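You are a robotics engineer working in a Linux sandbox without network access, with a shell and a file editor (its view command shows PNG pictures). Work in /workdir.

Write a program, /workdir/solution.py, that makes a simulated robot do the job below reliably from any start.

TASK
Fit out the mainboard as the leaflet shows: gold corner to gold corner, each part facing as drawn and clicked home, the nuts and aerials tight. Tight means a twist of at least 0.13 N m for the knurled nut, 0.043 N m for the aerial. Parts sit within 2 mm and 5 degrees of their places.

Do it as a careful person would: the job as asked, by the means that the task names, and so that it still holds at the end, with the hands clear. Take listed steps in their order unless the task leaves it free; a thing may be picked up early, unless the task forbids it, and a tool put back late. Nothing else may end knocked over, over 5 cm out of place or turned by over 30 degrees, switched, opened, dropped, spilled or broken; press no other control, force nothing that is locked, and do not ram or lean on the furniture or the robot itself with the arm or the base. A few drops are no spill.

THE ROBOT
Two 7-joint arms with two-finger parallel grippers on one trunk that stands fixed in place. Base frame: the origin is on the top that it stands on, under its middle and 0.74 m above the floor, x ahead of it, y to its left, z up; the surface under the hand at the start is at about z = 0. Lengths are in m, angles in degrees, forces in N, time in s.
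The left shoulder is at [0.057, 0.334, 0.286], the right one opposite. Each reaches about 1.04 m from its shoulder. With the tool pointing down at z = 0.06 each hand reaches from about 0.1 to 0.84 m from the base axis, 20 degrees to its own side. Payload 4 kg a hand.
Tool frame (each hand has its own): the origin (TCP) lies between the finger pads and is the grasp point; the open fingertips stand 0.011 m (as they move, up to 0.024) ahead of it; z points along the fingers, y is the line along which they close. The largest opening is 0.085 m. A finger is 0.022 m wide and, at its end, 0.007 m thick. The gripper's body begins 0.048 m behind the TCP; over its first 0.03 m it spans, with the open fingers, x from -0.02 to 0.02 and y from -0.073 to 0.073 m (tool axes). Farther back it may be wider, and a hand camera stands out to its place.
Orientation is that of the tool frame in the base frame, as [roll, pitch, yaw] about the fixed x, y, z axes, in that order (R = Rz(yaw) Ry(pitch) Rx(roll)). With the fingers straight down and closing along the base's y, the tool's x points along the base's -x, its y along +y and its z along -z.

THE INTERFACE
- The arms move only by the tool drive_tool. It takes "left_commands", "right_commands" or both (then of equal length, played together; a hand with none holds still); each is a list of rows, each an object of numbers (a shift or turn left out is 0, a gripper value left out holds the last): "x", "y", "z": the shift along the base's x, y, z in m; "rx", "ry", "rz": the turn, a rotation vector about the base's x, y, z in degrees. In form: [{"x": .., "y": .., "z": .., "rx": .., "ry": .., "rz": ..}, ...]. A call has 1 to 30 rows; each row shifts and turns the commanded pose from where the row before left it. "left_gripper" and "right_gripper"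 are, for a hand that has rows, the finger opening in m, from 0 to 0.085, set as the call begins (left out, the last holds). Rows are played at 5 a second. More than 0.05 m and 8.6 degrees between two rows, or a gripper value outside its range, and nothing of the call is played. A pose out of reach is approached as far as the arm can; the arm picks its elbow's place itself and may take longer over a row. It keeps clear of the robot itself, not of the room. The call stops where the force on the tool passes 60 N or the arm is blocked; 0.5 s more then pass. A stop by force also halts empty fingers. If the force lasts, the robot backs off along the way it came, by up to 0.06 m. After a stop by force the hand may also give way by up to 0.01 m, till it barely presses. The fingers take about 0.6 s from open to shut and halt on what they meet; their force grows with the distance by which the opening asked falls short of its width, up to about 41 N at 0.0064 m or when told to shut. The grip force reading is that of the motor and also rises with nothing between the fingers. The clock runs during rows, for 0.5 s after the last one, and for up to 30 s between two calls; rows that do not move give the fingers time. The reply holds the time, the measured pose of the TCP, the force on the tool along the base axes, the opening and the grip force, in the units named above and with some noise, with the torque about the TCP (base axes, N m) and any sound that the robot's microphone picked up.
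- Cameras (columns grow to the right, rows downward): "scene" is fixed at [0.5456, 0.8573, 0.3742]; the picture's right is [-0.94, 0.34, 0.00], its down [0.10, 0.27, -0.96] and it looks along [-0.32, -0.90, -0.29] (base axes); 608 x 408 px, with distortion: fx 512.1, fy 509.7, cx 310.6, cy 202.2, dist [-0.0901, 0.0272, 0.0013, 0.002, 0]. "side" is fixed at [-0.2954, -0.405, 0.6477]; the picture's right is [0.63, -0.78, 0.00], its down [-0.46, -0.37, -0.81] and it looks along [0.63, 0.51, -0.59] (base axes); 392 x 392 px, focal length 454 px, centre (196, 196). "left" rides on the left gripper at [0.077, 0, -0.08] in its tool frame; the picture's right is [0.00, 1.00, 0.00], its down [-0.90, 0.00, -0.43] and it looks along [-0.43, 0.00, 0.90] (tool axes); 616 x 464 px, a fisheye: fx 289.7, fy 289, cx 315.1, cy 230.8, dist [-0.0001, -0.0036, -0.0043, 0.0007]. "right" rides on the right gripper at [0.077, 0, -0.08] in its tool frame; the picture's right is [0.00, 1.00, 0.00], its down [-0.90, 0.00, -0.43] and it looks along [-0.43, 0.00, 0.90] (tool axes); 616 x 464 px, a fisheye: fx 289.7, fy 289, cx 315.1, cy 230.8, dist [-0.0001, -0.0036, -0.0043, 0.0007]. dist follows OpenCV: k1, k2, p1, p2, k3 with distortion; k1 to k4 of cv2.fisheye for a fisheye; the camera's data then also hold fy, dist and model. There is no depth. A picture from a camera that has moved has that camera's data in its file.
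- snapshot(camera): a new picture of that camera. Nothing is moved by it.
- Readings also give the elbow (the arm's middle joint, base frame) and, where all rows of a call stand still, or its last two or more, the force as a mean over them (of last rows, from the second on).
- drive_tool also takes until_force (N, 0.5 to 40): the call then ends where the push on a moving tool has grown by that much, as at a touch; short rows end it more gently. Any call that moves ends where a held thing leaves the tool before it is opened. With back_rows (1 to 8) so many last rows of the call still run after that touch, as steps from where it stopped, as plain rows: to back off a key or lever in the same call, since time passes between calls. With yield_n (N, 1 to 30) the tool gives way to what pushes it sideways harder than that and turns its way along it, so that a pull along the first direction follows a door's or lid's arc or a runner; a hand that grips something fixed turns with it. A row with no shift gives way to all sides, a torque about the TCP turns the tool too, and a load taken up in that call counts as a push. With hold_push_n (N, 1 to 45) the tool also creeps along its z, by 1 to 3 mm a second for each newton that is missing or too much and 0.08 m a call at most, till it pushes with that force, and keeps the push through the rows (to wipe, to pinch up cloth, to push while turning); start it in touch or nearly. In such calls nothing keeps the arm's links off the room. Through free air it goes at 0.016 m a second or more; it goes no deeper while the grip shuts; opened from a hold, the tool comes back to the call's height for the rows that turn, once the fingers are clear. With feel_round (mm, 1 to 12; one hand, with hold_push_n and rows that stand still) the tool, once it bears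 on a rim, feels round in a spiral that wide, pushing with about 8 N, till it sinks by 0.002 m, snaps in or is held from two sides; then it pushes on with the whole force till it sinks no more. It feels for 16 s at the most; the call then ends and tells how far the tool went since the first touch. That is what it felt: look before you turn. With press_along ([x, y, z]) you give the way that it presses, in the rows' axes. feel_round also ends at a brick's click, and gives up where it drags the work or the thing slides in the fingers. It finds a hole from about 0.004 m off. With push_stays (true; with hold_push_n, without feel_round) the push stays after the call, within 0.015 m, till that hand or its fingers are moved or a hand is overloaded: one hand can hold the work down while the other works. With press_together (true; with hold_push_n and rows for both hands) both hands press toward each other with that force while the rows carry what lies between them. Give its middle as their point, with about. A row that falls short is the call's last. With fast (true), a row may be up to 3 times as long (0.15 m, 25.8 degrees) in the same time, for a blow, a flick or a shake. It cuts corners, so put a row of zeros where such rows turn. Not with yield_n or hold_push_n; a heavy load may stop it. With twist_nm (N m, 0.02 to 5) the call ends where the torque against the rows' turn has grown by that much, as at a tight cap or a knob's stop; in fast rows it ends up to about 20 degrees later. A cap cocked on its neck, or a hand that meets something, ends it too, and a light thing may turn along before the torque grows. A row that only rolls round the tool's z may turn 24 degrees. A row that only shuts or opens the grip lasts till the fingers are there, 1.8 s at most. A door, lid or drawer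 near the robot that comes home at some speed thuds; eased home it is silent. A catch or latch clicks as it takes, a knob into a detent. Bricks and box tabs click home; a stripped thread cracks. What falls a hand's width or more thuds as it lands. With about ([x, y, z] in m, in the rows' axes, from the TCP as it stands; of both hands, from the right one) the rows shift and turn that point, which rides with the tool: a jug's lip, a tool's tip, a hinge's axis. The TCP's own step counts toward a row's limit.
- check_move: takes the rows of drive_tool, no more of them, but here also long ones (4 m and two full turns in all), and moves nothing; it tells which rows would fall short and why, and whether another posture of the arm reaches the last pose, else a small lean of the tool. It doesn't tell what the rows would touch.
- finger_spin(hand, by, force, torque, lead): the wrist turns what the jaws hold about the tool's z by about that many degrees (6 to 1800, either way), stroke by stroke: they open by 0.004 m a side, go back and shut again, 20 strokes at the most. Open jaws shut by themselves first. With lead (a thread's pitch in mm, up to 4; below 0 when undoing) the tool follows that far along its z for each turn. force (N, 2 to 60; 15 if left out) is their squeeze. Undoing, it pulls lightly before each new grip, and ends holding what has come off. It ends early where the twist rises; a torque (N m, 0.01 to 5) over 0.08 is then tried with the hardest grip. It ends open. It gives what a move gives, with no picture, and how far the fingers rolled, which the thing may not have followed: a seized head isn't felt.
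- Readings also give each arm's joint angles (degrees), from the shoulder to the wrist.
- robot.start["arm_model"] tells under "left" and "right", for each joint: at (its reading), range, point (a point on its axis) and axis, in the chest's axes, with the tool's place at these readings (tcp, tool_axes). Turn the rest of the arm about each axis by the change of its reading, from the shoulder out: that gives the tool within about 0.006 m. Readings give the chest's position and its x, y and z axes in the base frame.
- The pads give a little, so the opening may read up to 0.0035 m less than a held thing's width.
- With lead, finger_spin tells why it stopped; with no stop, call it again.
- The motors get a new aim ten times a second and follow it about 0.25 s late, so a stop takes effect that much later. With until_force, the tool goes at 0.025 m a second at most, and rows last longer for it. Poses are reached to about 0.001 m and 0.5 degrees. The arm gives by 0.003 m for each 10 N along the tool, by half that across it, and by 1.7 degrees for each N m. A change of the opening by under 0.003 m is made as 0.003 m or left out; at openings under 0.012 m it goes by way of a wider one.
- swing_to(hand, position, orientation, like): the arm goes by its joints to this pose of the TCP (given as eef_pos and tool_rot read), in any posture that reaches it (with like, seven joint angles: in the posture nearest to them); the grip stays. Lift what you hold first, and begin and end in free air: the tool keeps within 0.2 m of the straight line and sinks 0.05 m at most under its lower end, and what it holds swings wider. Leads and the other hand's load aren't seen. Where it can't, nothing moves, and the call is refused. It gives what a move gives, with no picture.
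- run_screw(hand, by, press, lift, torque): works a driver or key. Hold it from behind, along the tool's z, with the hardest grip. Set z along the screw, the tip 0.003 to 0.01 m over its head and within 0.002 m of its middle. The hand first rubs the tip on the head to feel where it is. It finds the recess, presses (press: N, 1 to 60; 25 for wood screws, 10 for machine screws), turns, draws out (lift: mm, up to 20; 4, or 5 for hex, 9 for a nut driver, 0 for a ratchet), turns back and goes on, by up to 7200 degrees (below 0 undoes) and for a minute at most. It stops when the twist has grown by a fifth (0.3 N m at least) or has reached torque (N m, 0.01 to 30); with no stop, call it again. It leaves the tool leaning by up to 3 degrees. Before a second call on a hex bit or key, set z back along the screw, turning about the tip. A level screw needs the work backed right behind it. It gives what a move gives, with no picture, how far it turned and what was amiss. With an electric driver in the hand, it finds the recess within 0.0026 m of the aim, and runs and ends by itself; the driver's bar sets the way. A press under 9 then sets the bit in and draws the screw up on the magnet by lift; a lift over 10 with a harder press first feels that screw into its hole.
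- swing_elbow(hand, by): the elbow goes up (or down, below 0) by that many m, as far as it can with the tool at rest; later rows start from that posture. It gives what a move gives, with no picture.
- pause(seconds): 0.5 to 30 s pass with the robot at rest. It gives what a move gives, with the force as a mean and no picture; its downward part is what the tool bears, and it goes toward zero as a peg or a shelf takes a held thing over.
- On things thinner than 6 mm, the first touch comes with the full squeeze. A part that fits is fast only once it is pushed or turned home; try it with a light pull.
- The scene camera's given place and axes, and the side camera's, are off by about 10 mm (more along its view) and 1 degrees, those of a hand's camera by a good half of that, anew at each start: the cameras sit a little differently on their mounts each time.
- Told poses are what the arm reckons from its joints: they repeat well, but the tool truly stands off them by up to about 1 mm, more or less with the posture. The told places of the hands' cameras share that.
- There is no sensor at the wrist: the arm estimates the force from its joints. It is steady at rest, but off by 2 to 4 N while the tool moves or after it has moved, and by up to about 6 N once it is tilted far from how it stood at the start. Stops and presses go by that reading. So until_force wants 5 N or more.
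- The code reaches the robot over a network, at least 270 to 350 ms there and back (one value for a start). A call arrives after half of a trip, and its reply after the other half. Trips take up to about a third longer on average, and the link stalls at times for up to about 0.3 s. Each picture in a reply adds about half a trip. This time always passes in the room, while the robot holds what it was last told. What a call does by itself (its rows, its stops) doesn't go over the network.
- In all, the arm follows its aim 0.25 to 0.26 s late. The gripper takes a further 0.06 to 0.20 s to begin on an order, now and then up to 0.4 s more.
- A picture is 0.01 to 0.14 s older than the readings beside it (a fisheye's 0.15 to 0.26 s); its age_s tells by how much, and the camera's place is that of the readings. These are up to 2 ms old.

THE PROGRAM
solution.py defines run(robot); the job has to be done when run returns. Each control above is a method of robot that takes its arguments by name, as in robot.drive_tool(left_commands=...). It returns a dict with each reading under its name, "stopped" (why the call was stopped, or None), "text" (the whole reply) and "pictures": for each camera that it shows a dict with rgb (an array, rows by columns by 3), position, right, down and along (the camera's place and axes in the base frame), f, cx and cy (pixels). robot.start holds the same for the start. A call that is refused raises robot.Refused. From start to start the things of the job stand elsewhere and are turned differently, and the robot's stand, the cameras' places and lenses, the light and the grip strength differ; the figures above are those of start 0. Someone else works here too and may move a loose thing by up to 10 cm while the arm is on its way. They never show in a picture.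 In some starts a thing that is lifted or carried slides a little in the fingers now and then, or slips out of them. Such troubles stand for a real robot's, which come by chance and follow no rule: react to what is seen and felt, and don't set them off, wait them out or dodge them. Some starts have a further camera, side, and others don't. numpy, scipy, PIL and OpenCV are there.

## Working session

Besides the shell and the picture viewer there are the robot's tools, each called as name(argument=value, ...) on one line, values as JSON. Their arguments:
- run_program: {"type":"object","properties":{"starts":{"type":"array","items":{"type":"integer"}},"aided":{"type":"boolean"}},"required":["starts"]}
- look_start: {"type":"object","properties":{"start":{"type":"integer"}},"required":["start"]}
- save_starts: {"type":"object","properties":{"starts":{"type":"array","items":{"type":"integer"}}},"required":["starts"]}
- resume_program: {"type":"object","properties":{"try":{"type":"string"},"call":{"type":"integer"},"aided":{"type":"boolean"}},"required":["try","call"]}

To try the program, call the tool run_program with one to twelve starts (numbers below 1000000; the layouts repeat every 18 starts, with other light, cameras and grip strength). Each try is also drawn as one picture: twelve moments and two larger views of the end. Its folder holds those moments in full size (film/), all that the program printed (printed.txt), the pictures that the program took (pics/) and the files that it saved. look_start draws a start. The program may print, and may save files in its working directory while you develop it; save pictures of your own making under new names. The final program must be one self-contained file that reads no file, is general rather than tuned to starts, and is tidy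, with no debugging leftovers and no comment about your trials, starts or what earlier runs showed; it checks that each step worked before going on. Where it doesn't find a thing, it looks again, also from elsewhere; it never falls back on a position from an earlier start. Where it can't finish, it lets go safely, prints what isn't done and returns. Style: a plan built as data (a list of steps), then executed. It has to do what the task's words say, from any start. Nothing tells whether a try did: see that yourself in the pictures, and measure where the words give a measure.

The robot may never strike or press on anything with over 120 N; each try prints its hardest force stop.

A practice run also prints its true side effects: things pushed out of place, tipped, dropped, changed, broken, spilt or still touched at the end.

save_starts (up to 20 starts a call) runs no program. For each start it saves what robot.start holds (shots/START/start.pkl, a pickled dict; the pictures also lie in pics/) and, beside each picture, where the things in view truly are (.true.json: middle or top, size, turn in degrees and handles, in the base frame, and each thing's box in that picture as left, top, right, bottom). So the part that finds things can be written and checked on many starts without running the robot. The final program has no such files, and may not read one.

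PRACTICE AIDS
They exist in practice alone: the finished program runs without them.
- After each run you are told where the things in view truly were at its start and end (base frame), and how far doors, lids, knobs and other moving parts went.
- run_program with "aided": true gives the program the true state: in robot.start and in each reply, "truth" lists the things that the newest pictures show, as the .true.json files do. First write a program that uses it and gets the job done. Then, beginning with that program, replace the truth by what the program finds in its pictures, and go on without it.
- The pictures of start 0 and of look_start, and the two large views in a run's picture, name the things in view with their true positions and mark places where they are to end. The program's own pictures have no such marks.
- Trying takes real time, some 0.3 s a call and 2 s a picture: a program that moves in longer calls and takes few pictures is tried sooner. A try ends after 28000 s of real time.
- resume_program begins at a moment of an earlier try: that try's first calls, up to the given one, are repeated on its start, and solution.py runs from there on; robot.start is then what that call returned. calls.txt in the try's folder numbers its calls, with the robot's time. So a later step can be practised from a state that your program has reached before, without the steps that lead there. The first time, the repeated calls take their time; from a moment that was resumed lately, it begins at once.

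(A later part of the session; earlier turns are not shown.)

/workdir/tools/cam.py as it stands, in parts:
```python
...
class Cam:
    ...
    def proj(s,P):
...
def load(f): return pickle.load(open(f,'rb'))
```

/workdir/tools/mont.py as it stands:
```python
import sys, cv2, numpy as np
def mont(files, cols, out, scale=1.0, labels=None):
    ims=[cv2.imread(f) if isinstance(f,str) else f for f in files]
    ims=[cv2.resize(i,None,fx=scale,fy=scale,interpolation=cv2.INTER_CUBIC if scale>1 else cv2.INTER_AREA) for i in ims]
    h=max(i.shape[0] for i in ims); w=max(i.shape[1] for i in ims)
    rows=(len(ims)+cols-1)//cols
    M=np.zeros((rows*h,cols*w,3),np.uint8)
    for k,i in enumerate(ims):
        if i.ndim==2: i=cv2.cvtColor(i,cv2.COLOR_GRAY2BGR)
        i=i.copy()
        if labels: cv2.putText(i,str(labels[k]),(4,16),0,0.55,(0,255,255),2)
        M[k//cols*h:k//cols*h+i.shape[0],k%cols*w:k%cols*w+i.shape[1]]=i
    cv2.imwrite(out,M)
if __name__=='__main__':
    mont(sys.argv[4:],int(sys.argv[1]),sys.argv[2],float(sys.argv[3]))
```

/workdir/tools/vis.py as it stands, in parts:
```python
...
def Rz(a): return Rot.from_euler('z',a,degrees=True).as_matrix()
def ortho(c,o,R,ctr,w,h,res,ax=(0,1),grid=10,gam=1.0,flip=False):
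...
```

View /workdir/tmp/m.png

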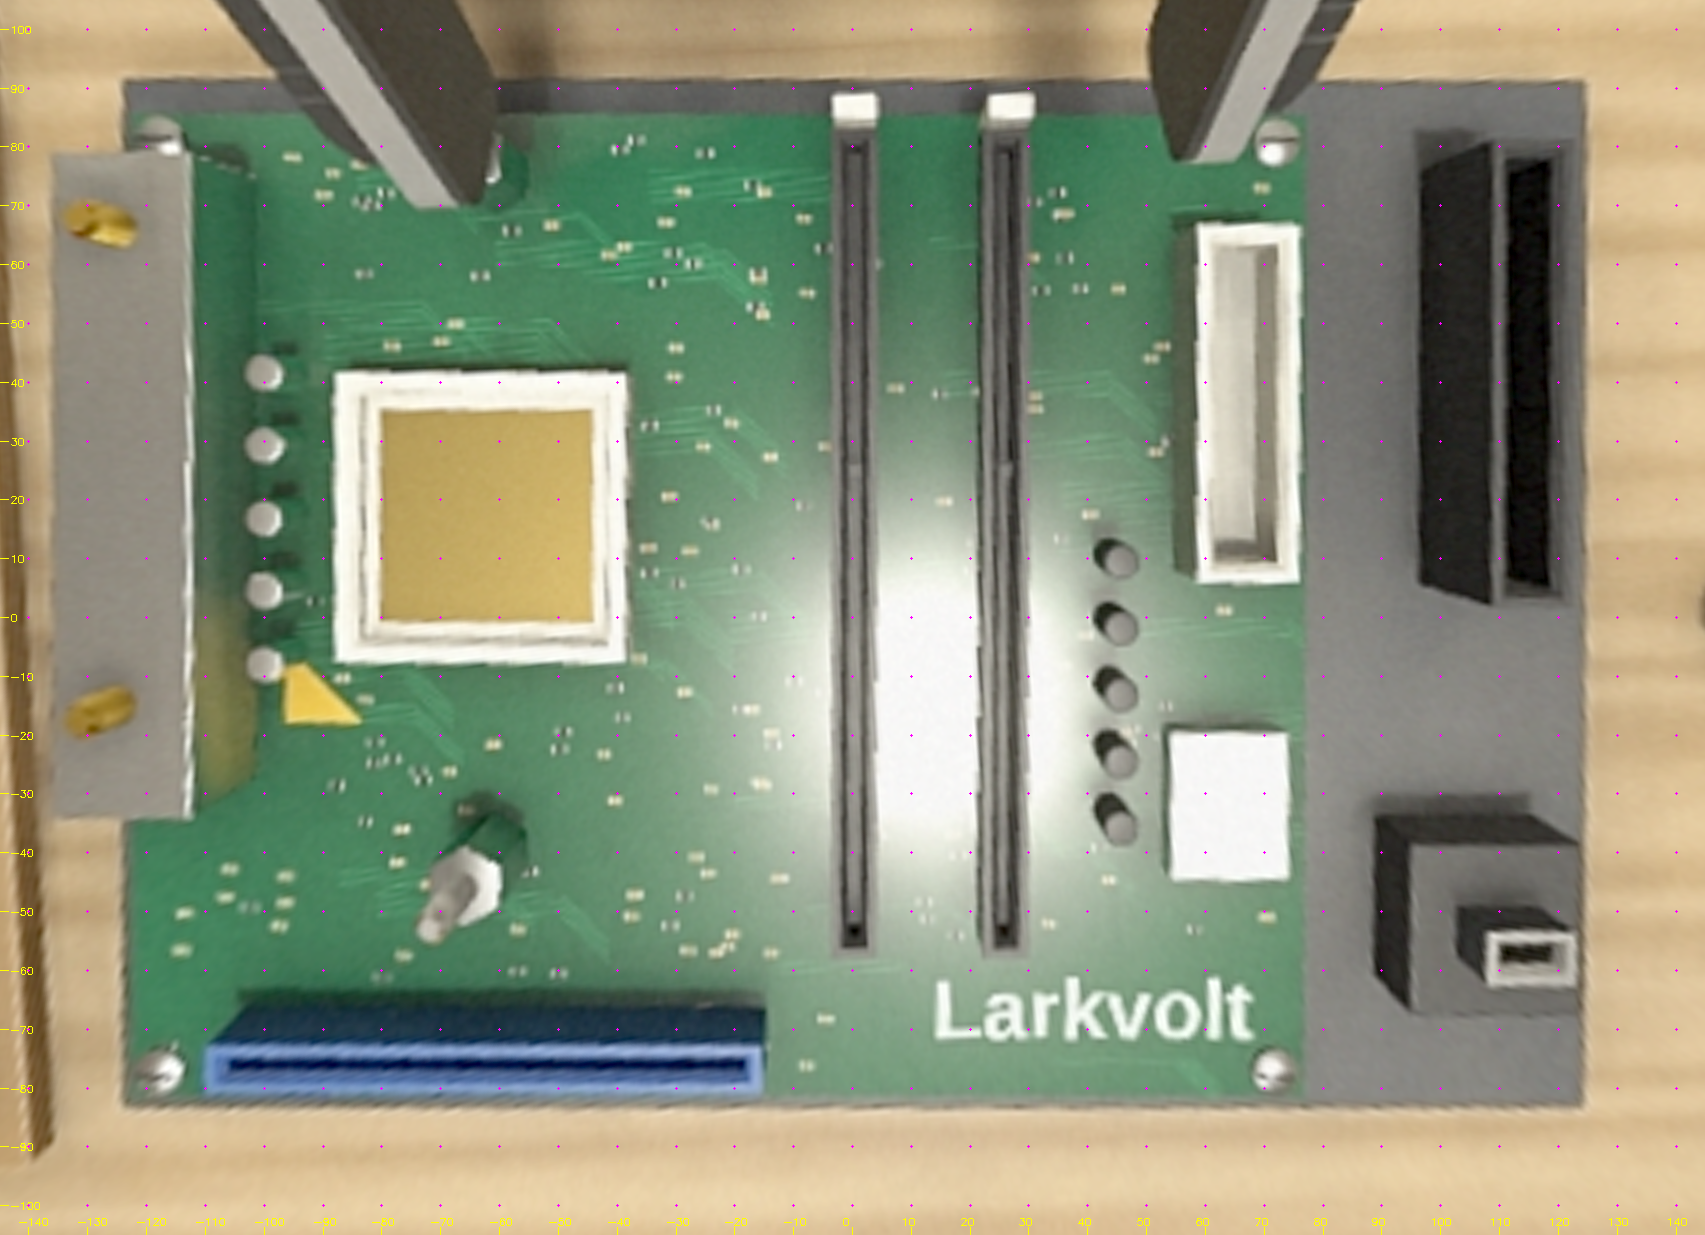

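```bash
cd /workdir; cat > tools/meas.py <<'E'
"Offline measuring of rectangles and circles over many calibrated views."
from vis import *
from scipy.optimize import least_squares
from scipy.ndimage import map_coordinates, gaussian_filter1d
def lab(c):
    if not hasattr(c,'lab'):
        x=np.log(cv2.GaussianBlur(c.rgb.astype(np.float32),(0,0),0.6)+25)
        c.lab=np.dstack([x.mean(2),(x[...,0]-x[...,1])*1.0,((x[...,0]+x[...,1])/2-x[...,2])*0.8])
        m=np.zeros(c.rgb.shape[:2],np.uint8); cv2.circle(m,(315,231),290,255,-1); m[385:]=0; m[265:,:245]=0; m[265:,390:]=0; m[:4]=0
        c.ok=m
    return c.lab
def rect(q,sides='lrbt'):
    cx,cy,w,h,z=q; P=[];T=[]
    for s,(a,t) in zip('lrbt',(((-w/2,0),(0,-1)),((w/2,0),(0,1)),((0,-h/2),(1,0)),((0,h/2),(-1,0)))):
        if s in sides:
            L=h if s in 'lr' else w
            for u in np.linspace(-.38,.38,8):
                P.append([cx+a[0]+t[0]*u*L,cy+a[1]+t[1]*u*L,z]); T.append([t[0],t[1],0])
    return np.array(P),np.array(T,float)
def circ(q):
    cx,cy,r,z=q; a=np.arange(16)*np.pi/8
    return np.c_[cx+r*np.cos(a),cy+r*np.sin(a),z+0*a],np.c_[-np.sin(a),np.cos(a),0*a]
def find(c,W,TW,pol,rng):
    uv=c.proj(W); t=c.proj(W+TW*1e-4)-uv; t/=np.linalg.norm(t,axis=1)[:,None]; n=np.c_[-t[:,1],t[:,0]]
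    im=lab(c); s=np.arange(-rng-1,rng+1.01,0.25)
    pr=0
    for k in(-1,0,1):
        q=(uv[:,None]+n[:,None]*s[None,:,None]+t[:,None]*k).astype(np.float32)
        pr=pr+cv2.remap(im,q[...,0],q[...,1],cv2.INTER_CUBIC)/3
    g=gaussian_filter1d(pr,1.5,axis=1,order=1)*4
    sc=np.linalg.norm(g,axis=2) if pol is None else -(g@np.array(pol,float))
    pk=(sc[:,1:-1]>=sc[:,:-2])&(sc[:,1:-1]>sc[:,2:])
    w=np.where(pk,sc[:,1:-1]*np.exp(-.5*(s[1:-1]/rng*1.2)**2),-1); i=w.argmax(1)+1; r=np.arange(len(i))
    d=(sc[r,i-1]-sc[r,i+1])/(2*(sc[r,i-1]-2*sc[r,i]+sc[r,i+1])-1e-9)
    iu=np.clip(uv.round().astype(int),0,[615,463])
    ok=(w.max(1)>0.02)&(c.ok[iu[:,1],iu[:,0]]>0)
    return uv+n*(s[i]+np.clip(d,-1,1)*.25)[:,None],n,ok
def fit(cs,o,R,fn,q,pol=None,fixed=(),rngs=(4,3,2,1.5,1.5),maxd=0.3):
    q=np.array(q,float); o=np.array(o); fr=[i for i in range(len(q)) if i not in fixed]
    for rng in rngs:
        P,T=fn(q); W=o+P@R.T/1000
        M=[(c,)+find(c,W,T@R.T,pol,rng) for c in cs if np.linalg.norm(c.p-W.mean(0))<maxd]
        def res(x):
            p=q.copy(); p[fr]=x; W=o+fn(p)[0]@R.T/1000
            return np.concatenate([((c.proj(W)-u)*n).sum(1)[ok] for c,u,n,ok in M])
        s=least_squares(res,q[fr],loss='cauchy',f_scale=rng/4); q[fr]=s.x
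    return q.round(2),round(float(np.median(abs(s.fun))),2),len(s.fun)
E
python3 - <<'E'
import sys; sys.path.insert(0,'tools')
from meas import *
np.set_printoptions(precision=2,suppress=True,linewidth=150)
C=load('tmp/c3.pkl'); o=np.array([0.317,-0.003,0]); R=Rz(-93)
cs=[C[k] for k in C if k[0] in 'BC']
cp=R.T@(C['C3'].p-o)*1000; print(cp)
def G(x0,x1,y0,y1,z):
    k=(cp[2]-z)/(cp[2]-20); return [cp[0]+((x0+x1)/2-cp[0])*k,cp[1]+((y0+y1)/2-cp[1])*k,(x1-x0)*k,(y1-y0)*k,z]
L=(1,0,0);D=(-1,0,0)
for n,b,zs,pol in [('stand',(-124,124.5,-83,91.5),(6,),D),('pcb',(-123,77,-81.5,85.5),(12,14,16),(0,-1,0)),('gold',(-80,-44,-1,35.3),(16,18),(0,0,1)),('sock',(-87.7,-38.2,-7.5,42),(20,22),L),
  ('chip',(54,74,-44.5,-19.5),(16,20),L),('pow',(58.5,76,6,67),(22,26),L),('blue',(-110,-15.2,-81,-72.2),(22,26),(0,0,-1)),('io',(-136,-112,-34,78.5),(30,35),L),
  ('mem1',(-3.4,4.2,-57.5,83),(20,23),(0,1,0)),('mem2',(21.8,29.6,-57.5,83),(20,23),(0,1,0)),('latch1',(-3.3,4.3,85,89),(24,28),L),('latch2',(23,31,85,89),(24,28),L),('usb',(107.5,123,-62.6,-53.3),(28,32),L),('usbblock',(95,123.5,-67.5,-38),(18,22),None),('dock',(108.8,121,2,81),(22,26),None),('dockin',(111,118.8,6,78),(22,26),D)]:
    for z in zs: print(n,z,*fit(cs,o,R,rect,G(*b,z),pol))
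E
```

```text
[  0.8   35.31 176.9 ]
stand 6 [  0.32   1.26 270.61 190.48   6.08] 0.23 448
pcb 12 [-23.16   1.48 203.25 170.28  16.82] 0.37 402
pcb 14 [-23.16   1.48 203.24 170.27  16.83] 0.36 402
pcb 16 [-23.15   1.48 203.24 170.3   16.8 ] 0.38 403
gold 16 [-61.66  17.41  34.94  34.89  21.44] 0.23 602
gold 18 [-61.66  17.41  34.94  34.89  21.44] 0.23 602
sock 20 [-61.73  17.41  48.75  48.71  23.93] 0.2 576
sock 22 [-61.73  17.41  48.75  48.7   23.93] 0.2 576
chip 16 [ 63.24 -31.31  19.98  25.14  22.01] 0.23 636
chip 20 [ 63.24 -31.31  19.98  25.14  22.01] 0.23 636
pow 22 [66.78 35.97 16.12 59.66 22.39] 0.81 419
pow 26 [63.32 36.33 16.73 57.82 29.37] 0.25 549
blue 22 [-60.08 -73.62  92.24   6.02  26.39] 0.42 587
blue 26 [-60.07 -71.66  92.19   9.9   26.49] 0.43 591
io 30 [-113.71   23.51   22.18  104.37   32.83] 0.25 296
io 35 [-113.71   23.51   22.18  104.37   32.83] 0.25 296
mem1 20 [  0.33  11.47   8.36 133.7   24.33] 0.31 473
mem1 23 [  0.33  20.83   8.29 152.44  24.33] 0.32 451
mem2 20 [ 25.29  12.06   8.3  135.24  24.34] 0.38 464
mem2 23 [ 25.3   15.67   8.3  142.45  24.31] 0.34 458
latch1 24 [ 0.44 83.82  7.42  4.34 29.13] 0.18 506
latch1 28 [ 0.44 83.82  7.42  4.34 29.13] 0.18 506
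latch2 24 [25.37 83.78  7.38  4.43 29.12] 0.21 482
latch2 28 [25.37 83.78  7.38  4.42 29.12] 0.21 482
usb 28 [110.26 -53.83  14.98   9.26  27.18] 0.22 588
usb 32 [110.26 -53.83  14.98   9.26  27.18] 0.22 588
usbblock 18 [110.16 -54.04  30.19  29.55  19.07] 0.28 616
usbblock 22 [110.16 -54.04  30.19  29.55  19.07] 0.28 616
dock 22 [110.67  41.03   9.84  73.71  24.07] 0.49 489
dock 26 [110.67  41.03   9.84  73.7   24.07] 0.5 489
dockin 22 [112.88  41.12   2.95  70.99  25.46] 0.42 449
dockin 26 [110.01  41.04   8.47  70.9   25.65] 0.5 511
```

```bash
cd /workdir; python3 - <<'E'
import sys; sys.path.insert(0,'tools')
from meas import *
C=load('tmp/c3.pkl'); R=Rz(-93); o=np.array([0.317,-0.003,0])+R@[0.0003,0.0013,0]
ks=[k for k in C if k[0] in 'C']
def best(p,i=0):
    W=o+R@np.array(p)/1000
    def sc(k):
        c=C[k]; lab(c); u=c.proj(W).astype(int)
        ok=0<=u[0]<616 and 0<=u[1]<464 and c.ok[u[1],u[0]]
        return np.linalg.norm((c.p-W)[:2])+(0 if ok else 1)
    k=sorted(ks,key=sc)[i]; print(k,(R.T@(C[k].p-o)*1000).round()); return C[k]
ims=[ortho(best(p),o,R,p,44,44,0.1,grid=5,gam=0.6) for p in ([-77,1,24],[0,-45,24.3],[12,68,24.3],[63,20,29.4],[-95,-73,26.5],[110,-55,27.2],[110,12,26],[-62,-42,30])]
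mont(ims,4,'tmp/m.png')
E
```

```text
C0 [-78.  30. 176.]
C2 [  5. -46. 176.]
C11 [  5.  43. 152.]
C4 [ 81.  38. 177.]
C1 [-74. -49. 177.]
C5 [ 85. -41. 176.]
C4 [ 81.  38. 177.]
C1 [-74. -49. 177.]
```

View /workdir/tmp/m.png

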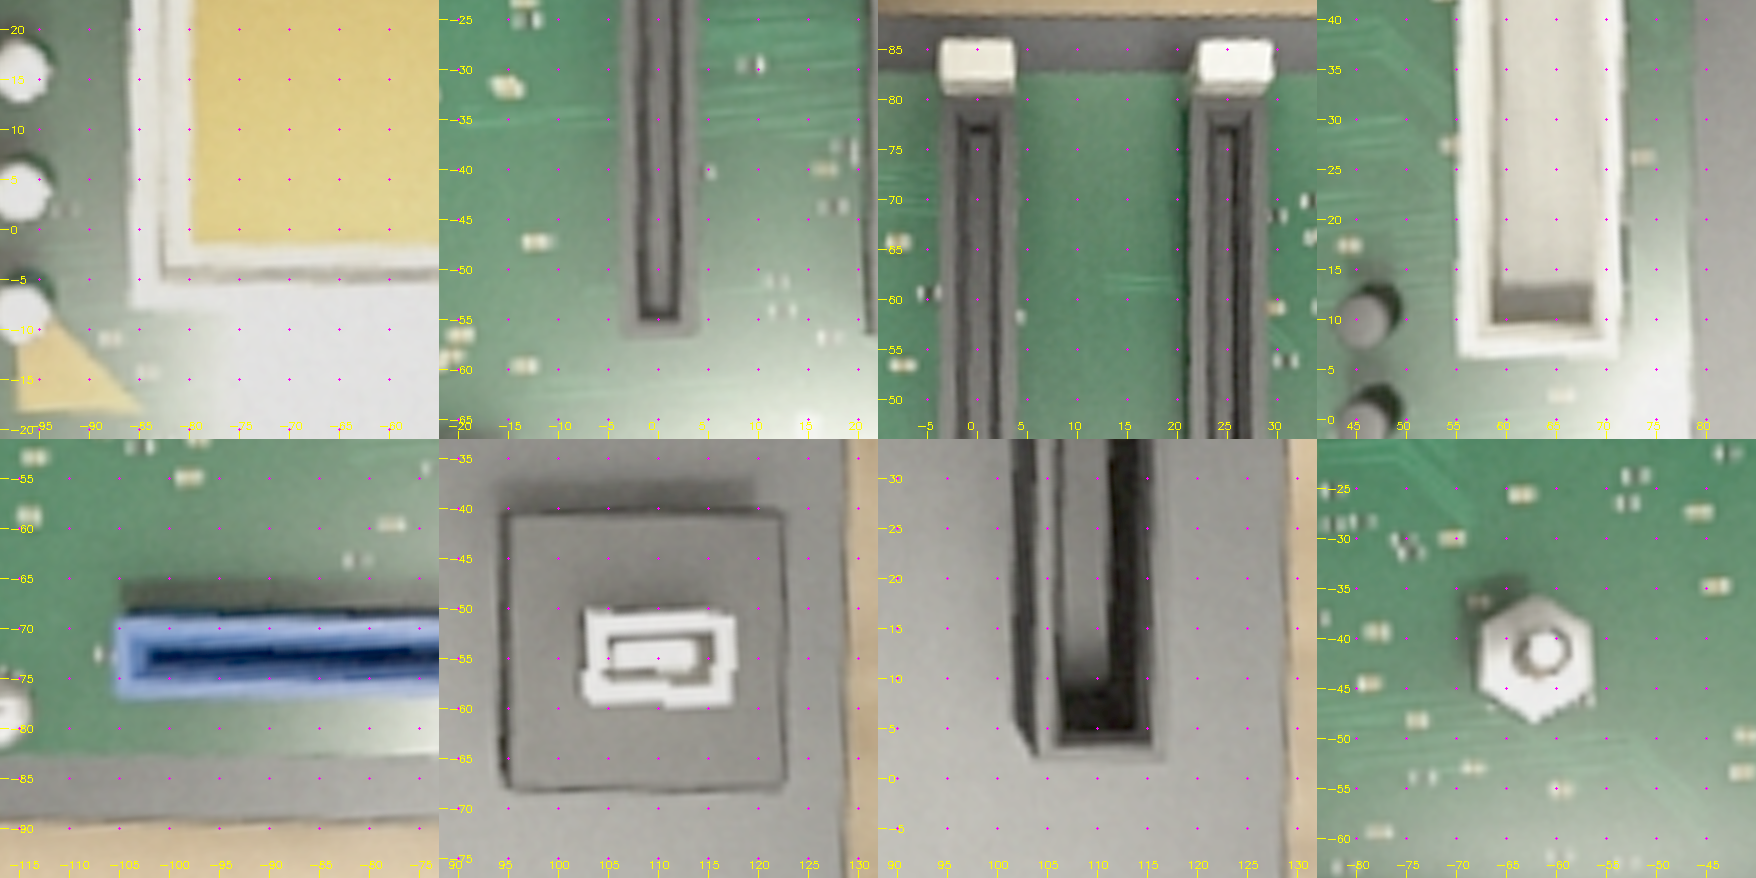

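```bash
cd /workdir; mkdir -p src; cat > src/10_geom.py <<'E'
import itertools
from collections import namedtuple

import cv2
import numpy as np
from scipy.ndimage import gaussian_filter1d
from scipy.spatial.transform import Rotation

MM = 0.001
HANDS = ("left", "right")
OTHER = {"left": "right", "right": "left"}


class Trouble(Exception):
    """A step went wrong in a way that a fresh attempt may put right."""


# ---------------------------------------------------------------- poses (4 x 4, metres)

def shift(x=0.0, y=0.0, z=0.0):
    pose = np.eye(4)
    pose[:3, 3] = x, y, z
    return pose


def shift_mm(x=0.0, y=0.0, z=0.0):
    return shift(x * MM, y * MM, z * MM)


def turn(axis, degrees):
    pose = np.eye(4)
    i, j = {"x": (1, 2), "y": (2, 0), "z": (0, 1)}[axis]
    c, s = np.cos(np.radians(degrees)), np.sin(np.radians(degrees))
    pose[i, i], pose[i, j], pose[j, i], pose[j, j] = c, -s, s, c
    return pose


def pose_of(position, rotation):
    pose = np.eye(4)
    pose[:3, :3], pose[:3, 3] = rotation, position
    return pose


def inv(pose):
    return pose_of(-pose[:3, :3].T @ pose[:3, 3], pose[:3, :3].T)


def apply(pose, points):
    return np.asarray(points, float) @ pose[:3, :3].T + pose[:3, 3]


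def twist_pose(twist):
    """The pose that a shift (m) and a rotation vector (rad) make."""
    return pose_of(twist[:3], cv2.Rodrigues(np.array(twist[3:6], float))[0])


def pose_twist(pose):
    return np.r_[pose[:3, 3], Rotation.from_matrix(pose[:3, :3]).as_rotvec()]


def apart(a, b):
    """Distance (m) and angle (degrees) between two poses."""
    twist = pose_twist(inv(a) @ b)
    return np.linalg.norm(twist[:3]), np.degrees(np.linalg.norm(twist[3:]))


def yaw_of(pose):
    return np.degrees(np.arctan2(pose[1, 0], pose[0, 0]))


def unit(vectors):
    vectors = np.asarray(vectors, float)
    return vectors / (np.linalg.norm(vectors, axis=-1, keepdims=True) + 1e-12)


def raised(pose, height):
    return shift(z=height) @ pose


def tool_pose(reply, hand):
    rotation = Rotation.from_euler("xyz", reply[hand + "_tool_rot"], degrees=True)
    return pose_of(reply[hand + "_eef_pos"], rotation.as_matrix())


DOWN = turn("y", 180)

E
cat > src/20_kin.py <<'E'

# ---------------------------------------------------------------- arm kinematics

class Chain:
    """One arm's joints, to choose postures with the elbow high and no joint near its stop."""

    def __init__(self, start, hand):
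        model = start["arm_model"][hand]
        chest = pose_of(start["chest position"], np.array(start["chest axes"]).T)
        self.side = 1 if hand == "left" else -1
        self.zero = np.radians(model["at"])
        self.limits = np.radians(model["range"])
        self.points = apply(chest, model["point"])
        self.axes = unit(np.array(model["axis"]) @ chest[:3, :3].T)
        self.tool = tool_pose(start, hand)
        self.cross = np.array([np.cross(np.eye(3), axis) for axis in self.axes])

    def forward(self, q):
        """Tool rotations and positions, joint points and joint axes for rows of joint angles."""
        rotation, offset = np.tile(np.eye(3), (len(q), 1, 1)), np.zeros((len(q), 3))
        points, axes = [], []
        for k, cross in enumerate(self.cross):
            points.append(rotation @ self.points[k] + offset)
            axes.append(rotation @ self.axes[k])
            angle = (q[:, k] - self.zero[k])[:, None, None]
            rotation = rotation @ (np.eye(3) + np.sin(angle) * cross + (1 - np.cos(angle)) * (cross @ cross))
            offset = points[k] - rotation @ self.points[k]
        return (rotation @ self.tool[:3, :3], rotation @ self.tool[:3, 3] + offset,
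                np.stack(points, 1), np.stack(axes, 1))

    def solve(self, target, seeds, rounds=25):
        """Joint angles that reach the target from each seed, and which of them got there."""
        q = np.array(seeds, float)
        freedom = np.array([1, 1, 0.15, 1, 1, 1, 1])
        for _ in range(rounds):
            rotation, position, points, axes = self.forward(q)
            spin = Rotation.from_matrix(target[:3, :3] @ rotation.transpose(0, 2, 1)).as_rotvec()
            error = np.c_[target[:3, 3] - position, 0.3 * spin]
            miss = np.linalg.norm(error, axis=1)
            if miss.max() < 3e-4:
                break
            jac = np.concatenate([np.cross(axes, position[:, None] - points), 0.3 * axes], 2) * freedom[:, None]
            gram = jac.transpose(0, 2, 1) @ jac + 2e-4 * np.eye(6)
            step = (jac @ np.linalg.solve(gram, error[..., None]))[..., 0] * freedom
            q += step / np.maximum(1, np.abs(step).max(1, keepdims=True) / 0.6)
        return q, miss < 1e-3

    def strain(self, q):
        """How awkward postures are; infinite where they are not to be used."""
        margin = np.degrees(np.minimum(q - self.limits[:, 0], self.limits[:, 1] - q))
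        points = self.forward(q)[2]
        elbow = points[:, 3]
        cost = (np.clip(1 - margin / 22, 0, None) ** 2).sum(1) * 3
        cost += np.clip(0.58 - elbow[:, 2], 0, None) * 4 + np.clip(0.22 - self.side * elbow[:, 1], 0, None) * 8
        cost += np.clip(1 - np.abs(np.degrees(q[:, 5])) / 20, 0, None) + 0.5 * (q[:, 5] < 0)
        cost += np.clip(1 - np.degrees(q[:, 3]) / 35, 0, None) * 3
        return np.where((margin.min(1) > 3) & (elbow[:, 2] > 0.27), cost, np.inf)

    def postures(self, poses):
        """Postures for the first pose from which the arm can pass through the others, easiest first."""
        reach = poses[0][:3, 3] - 0.25 * poses[0][:3, 2] - self.points[1]
        heading = np.arctan2(reach[1], reach[0]) * self.axes[0][2]
        seeds = [[heading - 0.7 * np.radians(swivel), 0.6, np.radians(swivel), 1.7, -0.5 * np.radians(swivel), 1.0, spin]
                 for swivel in (45, 20, 0, -20, -45, -70, -95) for spin in (-1.5, 1.5)]
        q, reached = self.solve(poses[0], seeds)
        flipped = q + [0, 0, 0, 0, np.pi, 0, np.pi]
        flipped[:, 5] *= -1
        q = (np.r_[q[reached], flipped[reached]] + np.pi) % (2 * np.pi) - np.pi
        if not len(q):
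            return []
        cost, walk = self.strain(q), q
        for pose in poses[1:]:
            walk, reached = self.solve(pose, walk, 10)
            cost = np.maximum(cost, np.where(reached, self.strain(walk), np.inf))
        return [(cost[k], q[k]) for k in np.argsort(cost) if np.isfinite(cost[k])]

E
python3 - <<'E'
exec(open('src/10_geom.py').read()+open('src/20_kin.py').read())
import pickle,time
np.set_printoptions(precision=2,suppress=True,linewidth=150)
d=pickle.load(open('shots/8/start.pkl','rb'))
ch={h:Chain(d,h) for h in HANDS}
R,p,pts,ax=ch['right'].forward(np.radians([[30.2, 80.3, -111.5, 131.4, 68.4, 99.5, 145.2]])); print(p,Rotation.from_matrix(R).as_euler('xyz',degrees=True))
for h in HANDS:
  for P in ([.3,0,.06],[.04,-.084,.02],[.04,-.251,.02],[.057,-.152,.03],[.567,.365,.02],[.12,.1,.06]):
    out=[]
    t=time.time()
    for yaw in range(-180,180,45):
        r=ch[h].postures([shift(*P)@turn('z',yaw)@DOWN,shift(*P)@shift(z=.15)@turn('z',yaw)@DOWN])
        out.append(r[0][0] if r else np.inf)
    print(h,P,np.array(out),np.degrees(r[0][1]).round() if r else None,round((time.time()-t)/8,3))
E
```

```text
[[ 0.13 -0.06  0.11]] [[-179.69   -0.24  -49.56]]
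left [0.3, 0, 0.06] [0.   0.   0.6  0.   0.   0.   0.   0.01] [ 24.  43. -44. 112.  44.  44. -50.] 0.005
left [0.04, -0.084, 0.02] [1.26 1.26 1.27 1.27 1.26 1.26 1.26 1.26] [107.  41.  21. 113. -28.  31. -22.] 0.004
left [0.04, -0.251, 0.02] [2.04 2.04 2.18 2.04 2.04 2.04 2.04 2.04] [ 93.  54.   2.  76.  -2.  50. -45.] 0.005
left [0.057, -0.152, 0.03] [1.45 1.45 1.58 1.45 1.45 1.45 1.45 1.45] [ 92.  44.   2.  99.  -2.  37. -43.] 0.004
left [0.567, 0.365, 0.02] [0.03 0.03 0.03 0.03 0.24 0.03 0.03 0.03] [-4. 47.  1. 93. -1. 39. 50.] 0.004
left [0.12, 0.1, 0.06] [2.36 4.35 3.88 2.36 2.37 2.37 2.37 2.36] [  29.   42.  -67.  142.   68.   42. -106.] 0.005
right [0.3, 0, 0.06] [0.   0.01 0.   0.   0.   0.   0.6  0.  ] [  23.   44.  -46.  112.   46.   44. -141.] 0.004
right [0.04, -0.084, 0.02] [inf inf inf inf inf inf inf inf] None 0.005
right [0.04, -0.251, 0.02] [inf inf inf inf inf inf inf inf] None 0.007
right [0.057, -0.152, 0.03] [inf inf inf inf inf inf inf inf] None 0.009
right [0.567, 0.365, 0.02] [inf inf inf inf inf inf inf inf] None 0.006
right [0.12, 0.1, 0.06] [1.   1.   1.   1.   1.   1.   1.17 1.04] [  67.   39.  -21.  107.   22.   38. -147.] 0.004
```

```bash
cd /workdir; python3 - <<'E'
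import sys; sys.path.insert(0,'tools')
from meas import *
ims=[]
for s,k in ((0,'side'),(1,'side'),(2,'side'),(3,'side'),(4,'side'),(0,'scene')):
    c=Cam(load(f'shots/{s}/start.pkl')['pictures'][k]); print(c.p)
    # vertical plane through origin facing the camera's dominant axis
    ax=(0,2) if abs(c.p[1])>abs(c.p[0]) else (1,2)
    ims.append(ortho(c,[0,0,0],np.eye(3),[0,0,230] ,300,560,1.0,ax=ax,grid=50,gam=0.7))
mont(ims,6,'tmp/m.png')
E
```

```text
[-0.2954 -0.405   0.6477]
[0.5798 0.609  0.6086]
[-0.4904  1.1731  1.1886]
[-0.1535  0.4155  0.7178]
[0.3316 0.6667 0.7868]
[0.5456 0.8573 0.3742]
```

View /workdir/tmp/m.png

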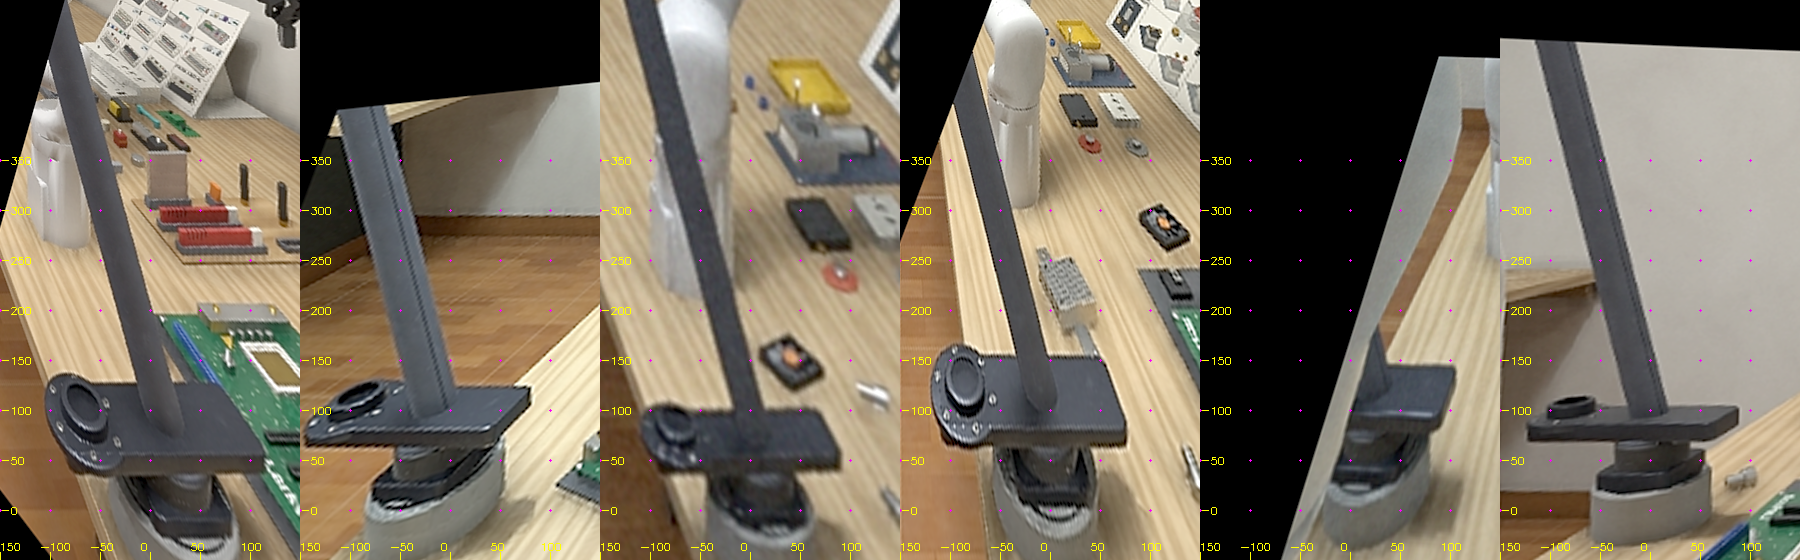

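```bash
cd /workdir; cat > tools/exp.py <<'E'
import pickle
np.set_printoptions(precision=2,suppress=True,linewidth=170)
MOUNT0=pose_of([0.077,0,-0.0795],Rotation.from_euler('xyz',[-25.5,0,90],degrees=True).as_matrix())
class X:
    def __init__(s,robot):
        s.r=robot; s.last=robot.start
        s.ch={h:Chain(robot.start,h) for h in HANDS} if 'arm_model' in robot.start else None
    def pose(s,h): return tool_pose(s.last,h)
    def show(s,h,tag='',ref=None):
        r=s.last; e=''
        if ref is not None:
            p=s.pose(h); e=f"err {(p[:3,3]-ref[:3,3])*1000} {np.degrees(pose_twist(p@inv(ref))[3:])}"
        print(tag,r['clock'],r[h+'_eef_pos'],e,'F',r[h+'_contact_force'],'w',r[h+'_gripper_width'],r[h+'_finger_force'],r['stopped'] or '', {k:v for k,v in r.items() if 'sound' in k or 'heard' in k})
    def go(s,h,T,grip=None,step=0.03,frm=None,rest=0,**kw):
        T0=s.pose(h) if frm is None else frm
        d=T[:3,3]-T0[:3,3]; rv=np.degrees(pose_twist(T@inv(T0))[3:])
        n=max(1,int(np.ceil(max(np.linalg.norm(d)/step,np.linalg.norm(rv)/8.0))))
        row=dict(zip(['x','y','z','rx','ry','rz'],[float(v) for v in np.r_[d,rv]/n]))
        rows=[row]*n+[{'x':0.0}]*rest
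        for i in range(0,len(rows),30):
            a={h+'_commands':rows[i:i+30]}
            if grip is not None: a[h+'_gripper']=grip
            s.last=s.r.drive_tool(**a,**kw)
            if s.last['stopped']: break
        return s.last
    def grip(s,h,w):
        s.last=s.r.drive_tool(**{h+'_commands':[{'x':0.0}],h+'_gripper':w}); return s.last
    def swing(s,h,T,then=()):
        for c,q in s.ch[h].postures([T,*then])[:3]:
            try:
                s.last=s.r.swing_to(hand=h,position=[float(v) for v in T[:3,3]],orientation=[float(v) for v in Rotation.from_matrix(T[:3,:3]).as_euler('xyz',degrees=True)],like=[float(v) for v in np.degrees(q)])
                return s.last
            except s.r.Refused as e: print('refused',e)
        raise Exception('no swing')
    def wait(s,t=0.5): s.last=s.r.pause(seconds=t); return s.last
    def snap(s,c,name):
        s.wait()
        pic=s.r.snapshot(camera=c)['pictures'][c]
        pickle.dump(dict(pic=pic,rd={k:v for k,v in s.last.items() if k!='pictures'}),open(name+'.pkl','wb'))
        return pic
def camlook(target,dist,az,el,roll=0):
    "tool pose whose camera looks at target along azimuth az, dipping el; camera above the tool"
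    al=np.array([np.cos(np.radians(az))*np.cos(np.radians(el)),np.sin(np.radians(az))*np.cos(np.radians(el)),-np.sin(np.radians(el))])
    rt=np.array([np.sin(np.radians(az)),-np.cos(np.radians(az)),0])
    C=pose_of(np.array(target)-al*dist,np.c_[rt,np.cross(al,rt),al])@turn('z',roll)
    return C@inv(MOUNT0)
E
cat src/10_geom.py src/20_kin.py tools/exp.py > solution.py; cat >> solution.py <<'E'
def run(robot):
    x=X(robot)
    T=shift(0.3,-0.4,0.3)@DOWN
    x.swing('right',T); x.show('right','swing',T); print(x.last['text'])
    for i in range(4): x.wait(); x.show('right','wait',T)
    for i in range(6):
        T2=shift_mm(0.3,0,0)@T; x.go('right',T2,frm=T); T=T2; x.show('right','step',T)
    for i in range(6):
        T2=shift(0,0.03*(-1)**i,-0.02)@T; x.go('right',T2,frm=T,rest=(0,0,2,2,5,5)[i]); T=T2; x.show('right','big',T)
    x.wait(); x.show('right','wait',T)
    x.swing('right',shift(0.3,-0.4,0.3)@DOWN)
    items=[('mem',[0.293,0.174,0.049],0,0,0.022),('usb',[0.359,0.258,0.056],180,0,0.035),('aer',[0.443,0.22,0.078],0,0,0.03),('ssd',[0.273,0.26,0.106],0,0,0.022),('gpu',[0.462,0.023,0.072],90,0,0.04)]
    for n,p,yaw,tilt,w in items:
        G=shift(*p)@turn('z',yaw)@turn('y',tilt)@DOWN
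        U=shift(p[0],p[1],0.22)@turn('z',yaw)@DOWN
        x.swing('left',U,[G]); x.grip('left',w); x.snap('left',n+'_a')
        x.go('left',raised(G,0.04)); x.snap('left',n+'_b'); x.go('left',G,step=0.01,rest=2); x.show('left',n,G); x.snap('left',n+'_c')
        x.grip('left',0.0); x.show('left','shut',G); G=x.pose('left'); x.snap('left',n+'_d')
        x.go('left',raised(G,0.03),step=0.005); x.show('left','lift'); x.go('left',U); x.snap('left',n+'_e')
        H=shift(0.3,0.1,0.28)@turn('z',0)@DOWN
        x.swing('left',H)
        tgt=[0.3,0.1,0.28-{'mem':.025,'usb':.03,'aer':.04,'ssd':.06,'gpu':.04}[n]]
        x.swing('right',camlook(tgt,0.17,90,10)); x.snap('right',n+'_s0')
        x.go('right',camlook(tgt,0.17,90,-15)); x.snap('right',n+'_s1')
        x.go('right',camlook(tgt,0.19,90,0))
        for k,a in enumerate((45,90,180)):
            x.go('left',H@turn('z',-a)); x.snap('right',n+f'_s{k+2}'); x.show('left',n)
        x.swing('right',shift(0.3,-0.3,0.3)@DOWN)
        x.swing('left',U,[G]); x.go('left',raised(G,0.025),rest=2); x.go('left',raised(G,0.025),rest=2); x.show('left','over',raised(G,0.025))
        x.go('left',G,step=0.004,until_force=10); x.show('left','back',G)
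        x.grip('left',w); x.go('left',U)
E
```

```text
(no output)
```

run_program(starts=[8])

```text
start 8: the program crashed; ended at 72 s after 40 calls; force stops 0; side effects: pc memory0 is still touched; picture: runs/004_start8/film.png
truly, at the start (base frame, m): mainboard test stand middle [0.317, -0.003, 0.021], turned -93.0 degrees; processor middle [0.468, -0.081, 0.021], turned -90.0 degrees; heat sink middle [0.391, -0.252, 0.019], turned -5.0 degrees; memory module middle [0.293, 0.174, 0.023], turned -90.0 degrees; memory module middle [0.293, 0.216, 0.023], turned -90.0 degrees; graphics card middle [0.462, 0.023, 0.04], turned -90.0 degrees; power module middle [0.411, 0.343, 0.005], turned 158.0 degrees; solid-state drive middle [0.273, 0.26, 0.056], turned -90.0 degrees; boot stick middle [0.359, 0.258, 0.027], turned -90.0 degrees; small fan middle [0.121, -0.05, 0.008], turned -122.0 degrees; knurled nut middle [0.297, -0.18, 0.01], turned 60.0 degrees; aerial middle [0.443, 0.22, 0.041], turned -90.0 degrees; knurled nut middle [0.117, -0.172, 0.01], turned -152.0 degrees; aerial middle [0.418, 0.264, 0.041], turned -90.0 degrees; mainboard leaflet middle [0.615, -0.023, 0.133], turned -91.0 degrees; display module middle [0.426, 0.43, 0.007], turned -90.0 degrees
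truly, at the end (base frame, m): mainboard test stand middle [0.317, -0.003, 0.021], turned -93.0 degrees; processor middle [0.468, -0.081, 0.021], turned -90.0 degrees; heat sink middle [0.391, -0.252, 0.019], turned -5.0 degrees; memory module middle [0.3, 0.1, 0.254], turned -90.0 degrees; memory module middle [0.293, 0.216, 0.023], turned -90.0 degrees; graphics card middle [0.462, 0.023, 0.04], turned -90.0 degrees; power module middle [0.411, 0.343, 0.005], turned 158.0 degrees; solid-state drive middle [0.273, 0.26, 0.056], turned -90.0 degrees; boot stick middle [0.359, 0.258, 0.027], turned -90.0 degrees; small fan middle [0.121, -0.05, 0.008], turned -122.0 degrees; knurled nut middle [0.297, -0.18, 0.01], turned 60.0 degrees; aerial middle [0.443, 0.22, 0.041], turned -90.0 degrees; knurled nut middle [0.117, -0.172, 0.01], turned -152.0 degrees; aerial middle [0.418, 0.264, 0.041], turned -90.0 degrees; valve plate middle [0.338, -0.445, 0.01], turned -90.0 degrees; pump head middle [0.248, -0.445, 0.009], turned -90.0 degrees
3] [-0.1 -0.1 -0. ] F [2.1, 3.5, 1.7] w 0.0851 0.1  {}
wait 20.9 [0.3001, -0.4002, 0.3003] err [ 0.1 -0.2  0.3] [-0.1 -0.1 -0. ] F [2.0, 3.5, 1.7] w 0.0851 0.1  {}
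step 21.9 [0.3001, -0.4002, 0.3003] err [-0.2 -0.2  0.3] [-0.1 -0.1 -0. ] F [2.0, 3.5, 1.7] w 0.0851 0.1  {}
step 23.0 [0.3001, -0.4002, 0.3003] err [-0.5 -0.2  0.3] [-0.1 -0.1 -0. ] F [2.1, 3.4, 1.7] w 0.0851 0.0  {}
step 24.1 [0.3011, -0.4003, 0.3006] err [ 0.2 -0.3  0.6] [-0.1 -0.1 -0. ] F [1.5, 3.2, 1.2] w 0.0851 0.1  {}
step 25.1 [0.3011, -0.4003, 0.3006] err [-0.1 -0.3  0.6] [-0.1 -0.1 -0. ] F [1.5, 3.1, 1.3] w 0.0851 0.1  {}
step 26.2 [0.3011, -0.4003, 0.3006] err [-0.4 -0.3  0.6] [-0.1 -0.1 -0. ] F [1.4, 3.2, 1.3] w 0.0851 0.0  {}
step 27.2 [0.3019, -0.3998, 0.3002] err [0.1 0.2 0.2] [-0.1 -0.1 -0. ] F [1.6, 3.0, 0.5] w 0.0851 0.0  {}
big 28.5 [0.3011, -0.3697, 0.2798] err [-0.7  0.3 -0.2] [-0.2 -0.1 -0. ] F [1.1, -0.1, 1.9] w 0.0851 0.0  {}
big 29.8 [0.3018, -0.3998, 0.2598] err [-0.   0.2 -0.2] [ 0.1 -0.1  0. ] F [2.0, 1.7, 1.1] w 0.0851 0.1  {}
big 31.5 [0.3021, -0.3694, 0.2401] err [0.3 0.6 0.1] [-0.1 -0.1 -0. ] F [1.9, -0.6, 1.0] w 0.0851 0.1  {}
big 33.2 [0.3019, -0.3999, 0.2198] err [ 0.1  0.1 -0.2] [-0.1 -0.1 -0. ] F [-0.1, 1.4, 0.1] w 0.0851 0.0  {}
big 35.4 [0.3017, -0.3698, 0.2] err [-0.1  0.2  0. ] [-0.1 -0.1 -0. ] F [1.8, 0.6, 0.8] w 0.0851 0.1  {}
big 37.8 [0.3018, -0.3998, 0.1797] err [-0.   0.2 -0.3] [-0.1 -0.1 -0. ] F [0.5, 1.8, -0.2] w 0.0851 0.1  {}
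wait 39.2 [0.3018, -0.3998, 0.1797] err [-0.   0.2 -0.3] [-0.1 -0.1 -0. ] F [0.4, 1.8, -0.2] w 0.0851 0.0  {}
mem 54.0 [0.2932, 0.1744, 0.0489] err [ 0.2  0.4 -0.1] [-0.3  0.1  0.4] F [-1.5, -2.5, 0.4] w 0.0221 0.1  {}
shut 57.3 [0.2933, 0.1739, 0.0489] err [ 0.3 -0.1 -0.1] [-0.5  0.1  0.2] F [-1.5, -4.6, 0.0] w 0.0073 43.0  {}
lift 61.5 [0.2936, 0.1744, 0.0796]  F [-2.8, -3.5, -1.8] w 0.0073 42.7  {}
refused it found no way there; nothing moved
refused it found no way there; nothing moved
refused it found no way there; nothing moved
Traceback (most recent call last):
  File "solution.py", line 231, in run
    x.swing('right',camlook(tgt,0.17,90,10)); x.snap('right',n+'_s0')
    ~~~~~~~^^^^^^^^^^^^^^^^^^^^^^^^^^^^^^^^^
  File "solution.py", line 196, in swing
    raise Exception('no swing')
Exception: no swing
```

```bash
cd /workdir; head -24 runs/004_start8/printed.txt; awk '{printf "%s; ", $0}' runs/004_start8/calls.txt; python3 - <<'E'
import sys; sys.path.insert(0,'tools')
from cam import *; from mont import mont
mont([load(f'runs/004_start8/mem_{k}.pkl')['pic']['rgb'][20:464,115:515,::-1].copy() for k in 'bcde'],4,'tmp/m.png',1.2)
E
```

```text
swing 15.4 [0.3001, -0.4003, 0.3003] err [ 0.1 -0.3  0.3] [-0.1 -0.1 -0. ] F [2.0, 3.5, 1.7] w 0.0851 0.1  {}
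clock: 15.4
left_eef_pos: [0.4685, 0.2756, 0.3194]
left_tool_rot: [-180.0, 0.0, -180.0]
left_contact_force: [0.0, 0.0, 0.0]
left_moment: [0.0, -0.02, -0.01]
left_gripper_width: 0.0851
left_finger_force: 0.1
left_joint angles: [-34.1, 25.6, -63.3, 86.1, 22.9, 82.4, 150.1]
left_elbow: [0.2009, 0.436, 0.668]
right_eef_pos: [0.3001, -0.4003, 0.3003]
right_tool_rot: [-179.9, 0.1, -180.0]
right_contact_force: [2.0, 3.5, 1.7]
right_moment: [-0.6, 0.31, -0.03]
right_gripper_width: 0.0851
right_finger_force: 0.1
right_joint angles: [-81.9, -11.2, -53.0, 113.0, -9.2, 73.9, -148.0]
right_elbow: [0.0401, -0.2449, 0.698]
chest position: [0.0001, 0.0002, 0.2858]
chest axes: [[1.0, 0.0, 0.0], [0.0, 1.0, 0.0], [0.0, 0.0, 1.0]]
wait 16.7 [0.3001, -0.4002, 0.3003] err [ 0.1 -0.2  0.3] [-0.1 -0.1 -0. ] F [2.0, 3.4, 1.7] w 0.0851 0.1  {}
wait 18.2 [0.3001, -0.4002, 0.3003] err [ 0.1 -0.2  0.3] [-0.1 -0.1 -0. ] F [2.0, 3.4, 1.7] w 0.0851 0.2  {}
wait 19.5 [0.3001, -0.4002, 0.3003] err [ 0.1 -0.2  0.3] [-0.1 -0.1 -0. ] F [2.1, 3.5, 1.7] w 0.0851 0.1  {}
wait 20.9 [0.3001, -0.4002, 0.3003] err [ 0.1 -0.2  0.3] [-0.1 -0.1 -0. ] F [2.0, 3.5, 1.7] w 0.0851 0.1  {}
1 15.4 s swing_to; 2 16.7 s pause; 3 18.2 s pause; 4 19.5 s pause; 5 20.9 s pause; 6 21.9 s drive_tool; 7 23.0 s drive_tool; 8 24.1 s drive_tool; 9 25.1 s drive_tool; 10 26.2 s drive_tool; 11 27.2 s drive_tool; 12 28.5 s drive_tool; 13 29.8 s drive_tool; 14 31.5 s drive_tool; 15 33.2 s drive_tool; 16 35.4 s drive_tool; 17 37.8 s drive_tool; 18 39.2 s pause; 19 41.6 s swing_to; 20 44.2 s swing_to; 21 45.9 s drive_tool; 22 47.3 s pause; 23 47.6 s snapshot; 24 49.8 s drive_tool; 25 51.1 s pause; 26 51.5 s snapshot; 27 54.0 s drive_tool; 28 55.3 s pause; 29 55.6 s snapshot; 30 57.3 s drive_tool; 31 58.8 s pause; 32 59.1 s snapshot; 33 61.5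 s drive_tool; 34 63.4 s drive_tool; 35 64.8 s pause; 36 65.1 s snapshot; 37 70.7 s swing_to; 
```

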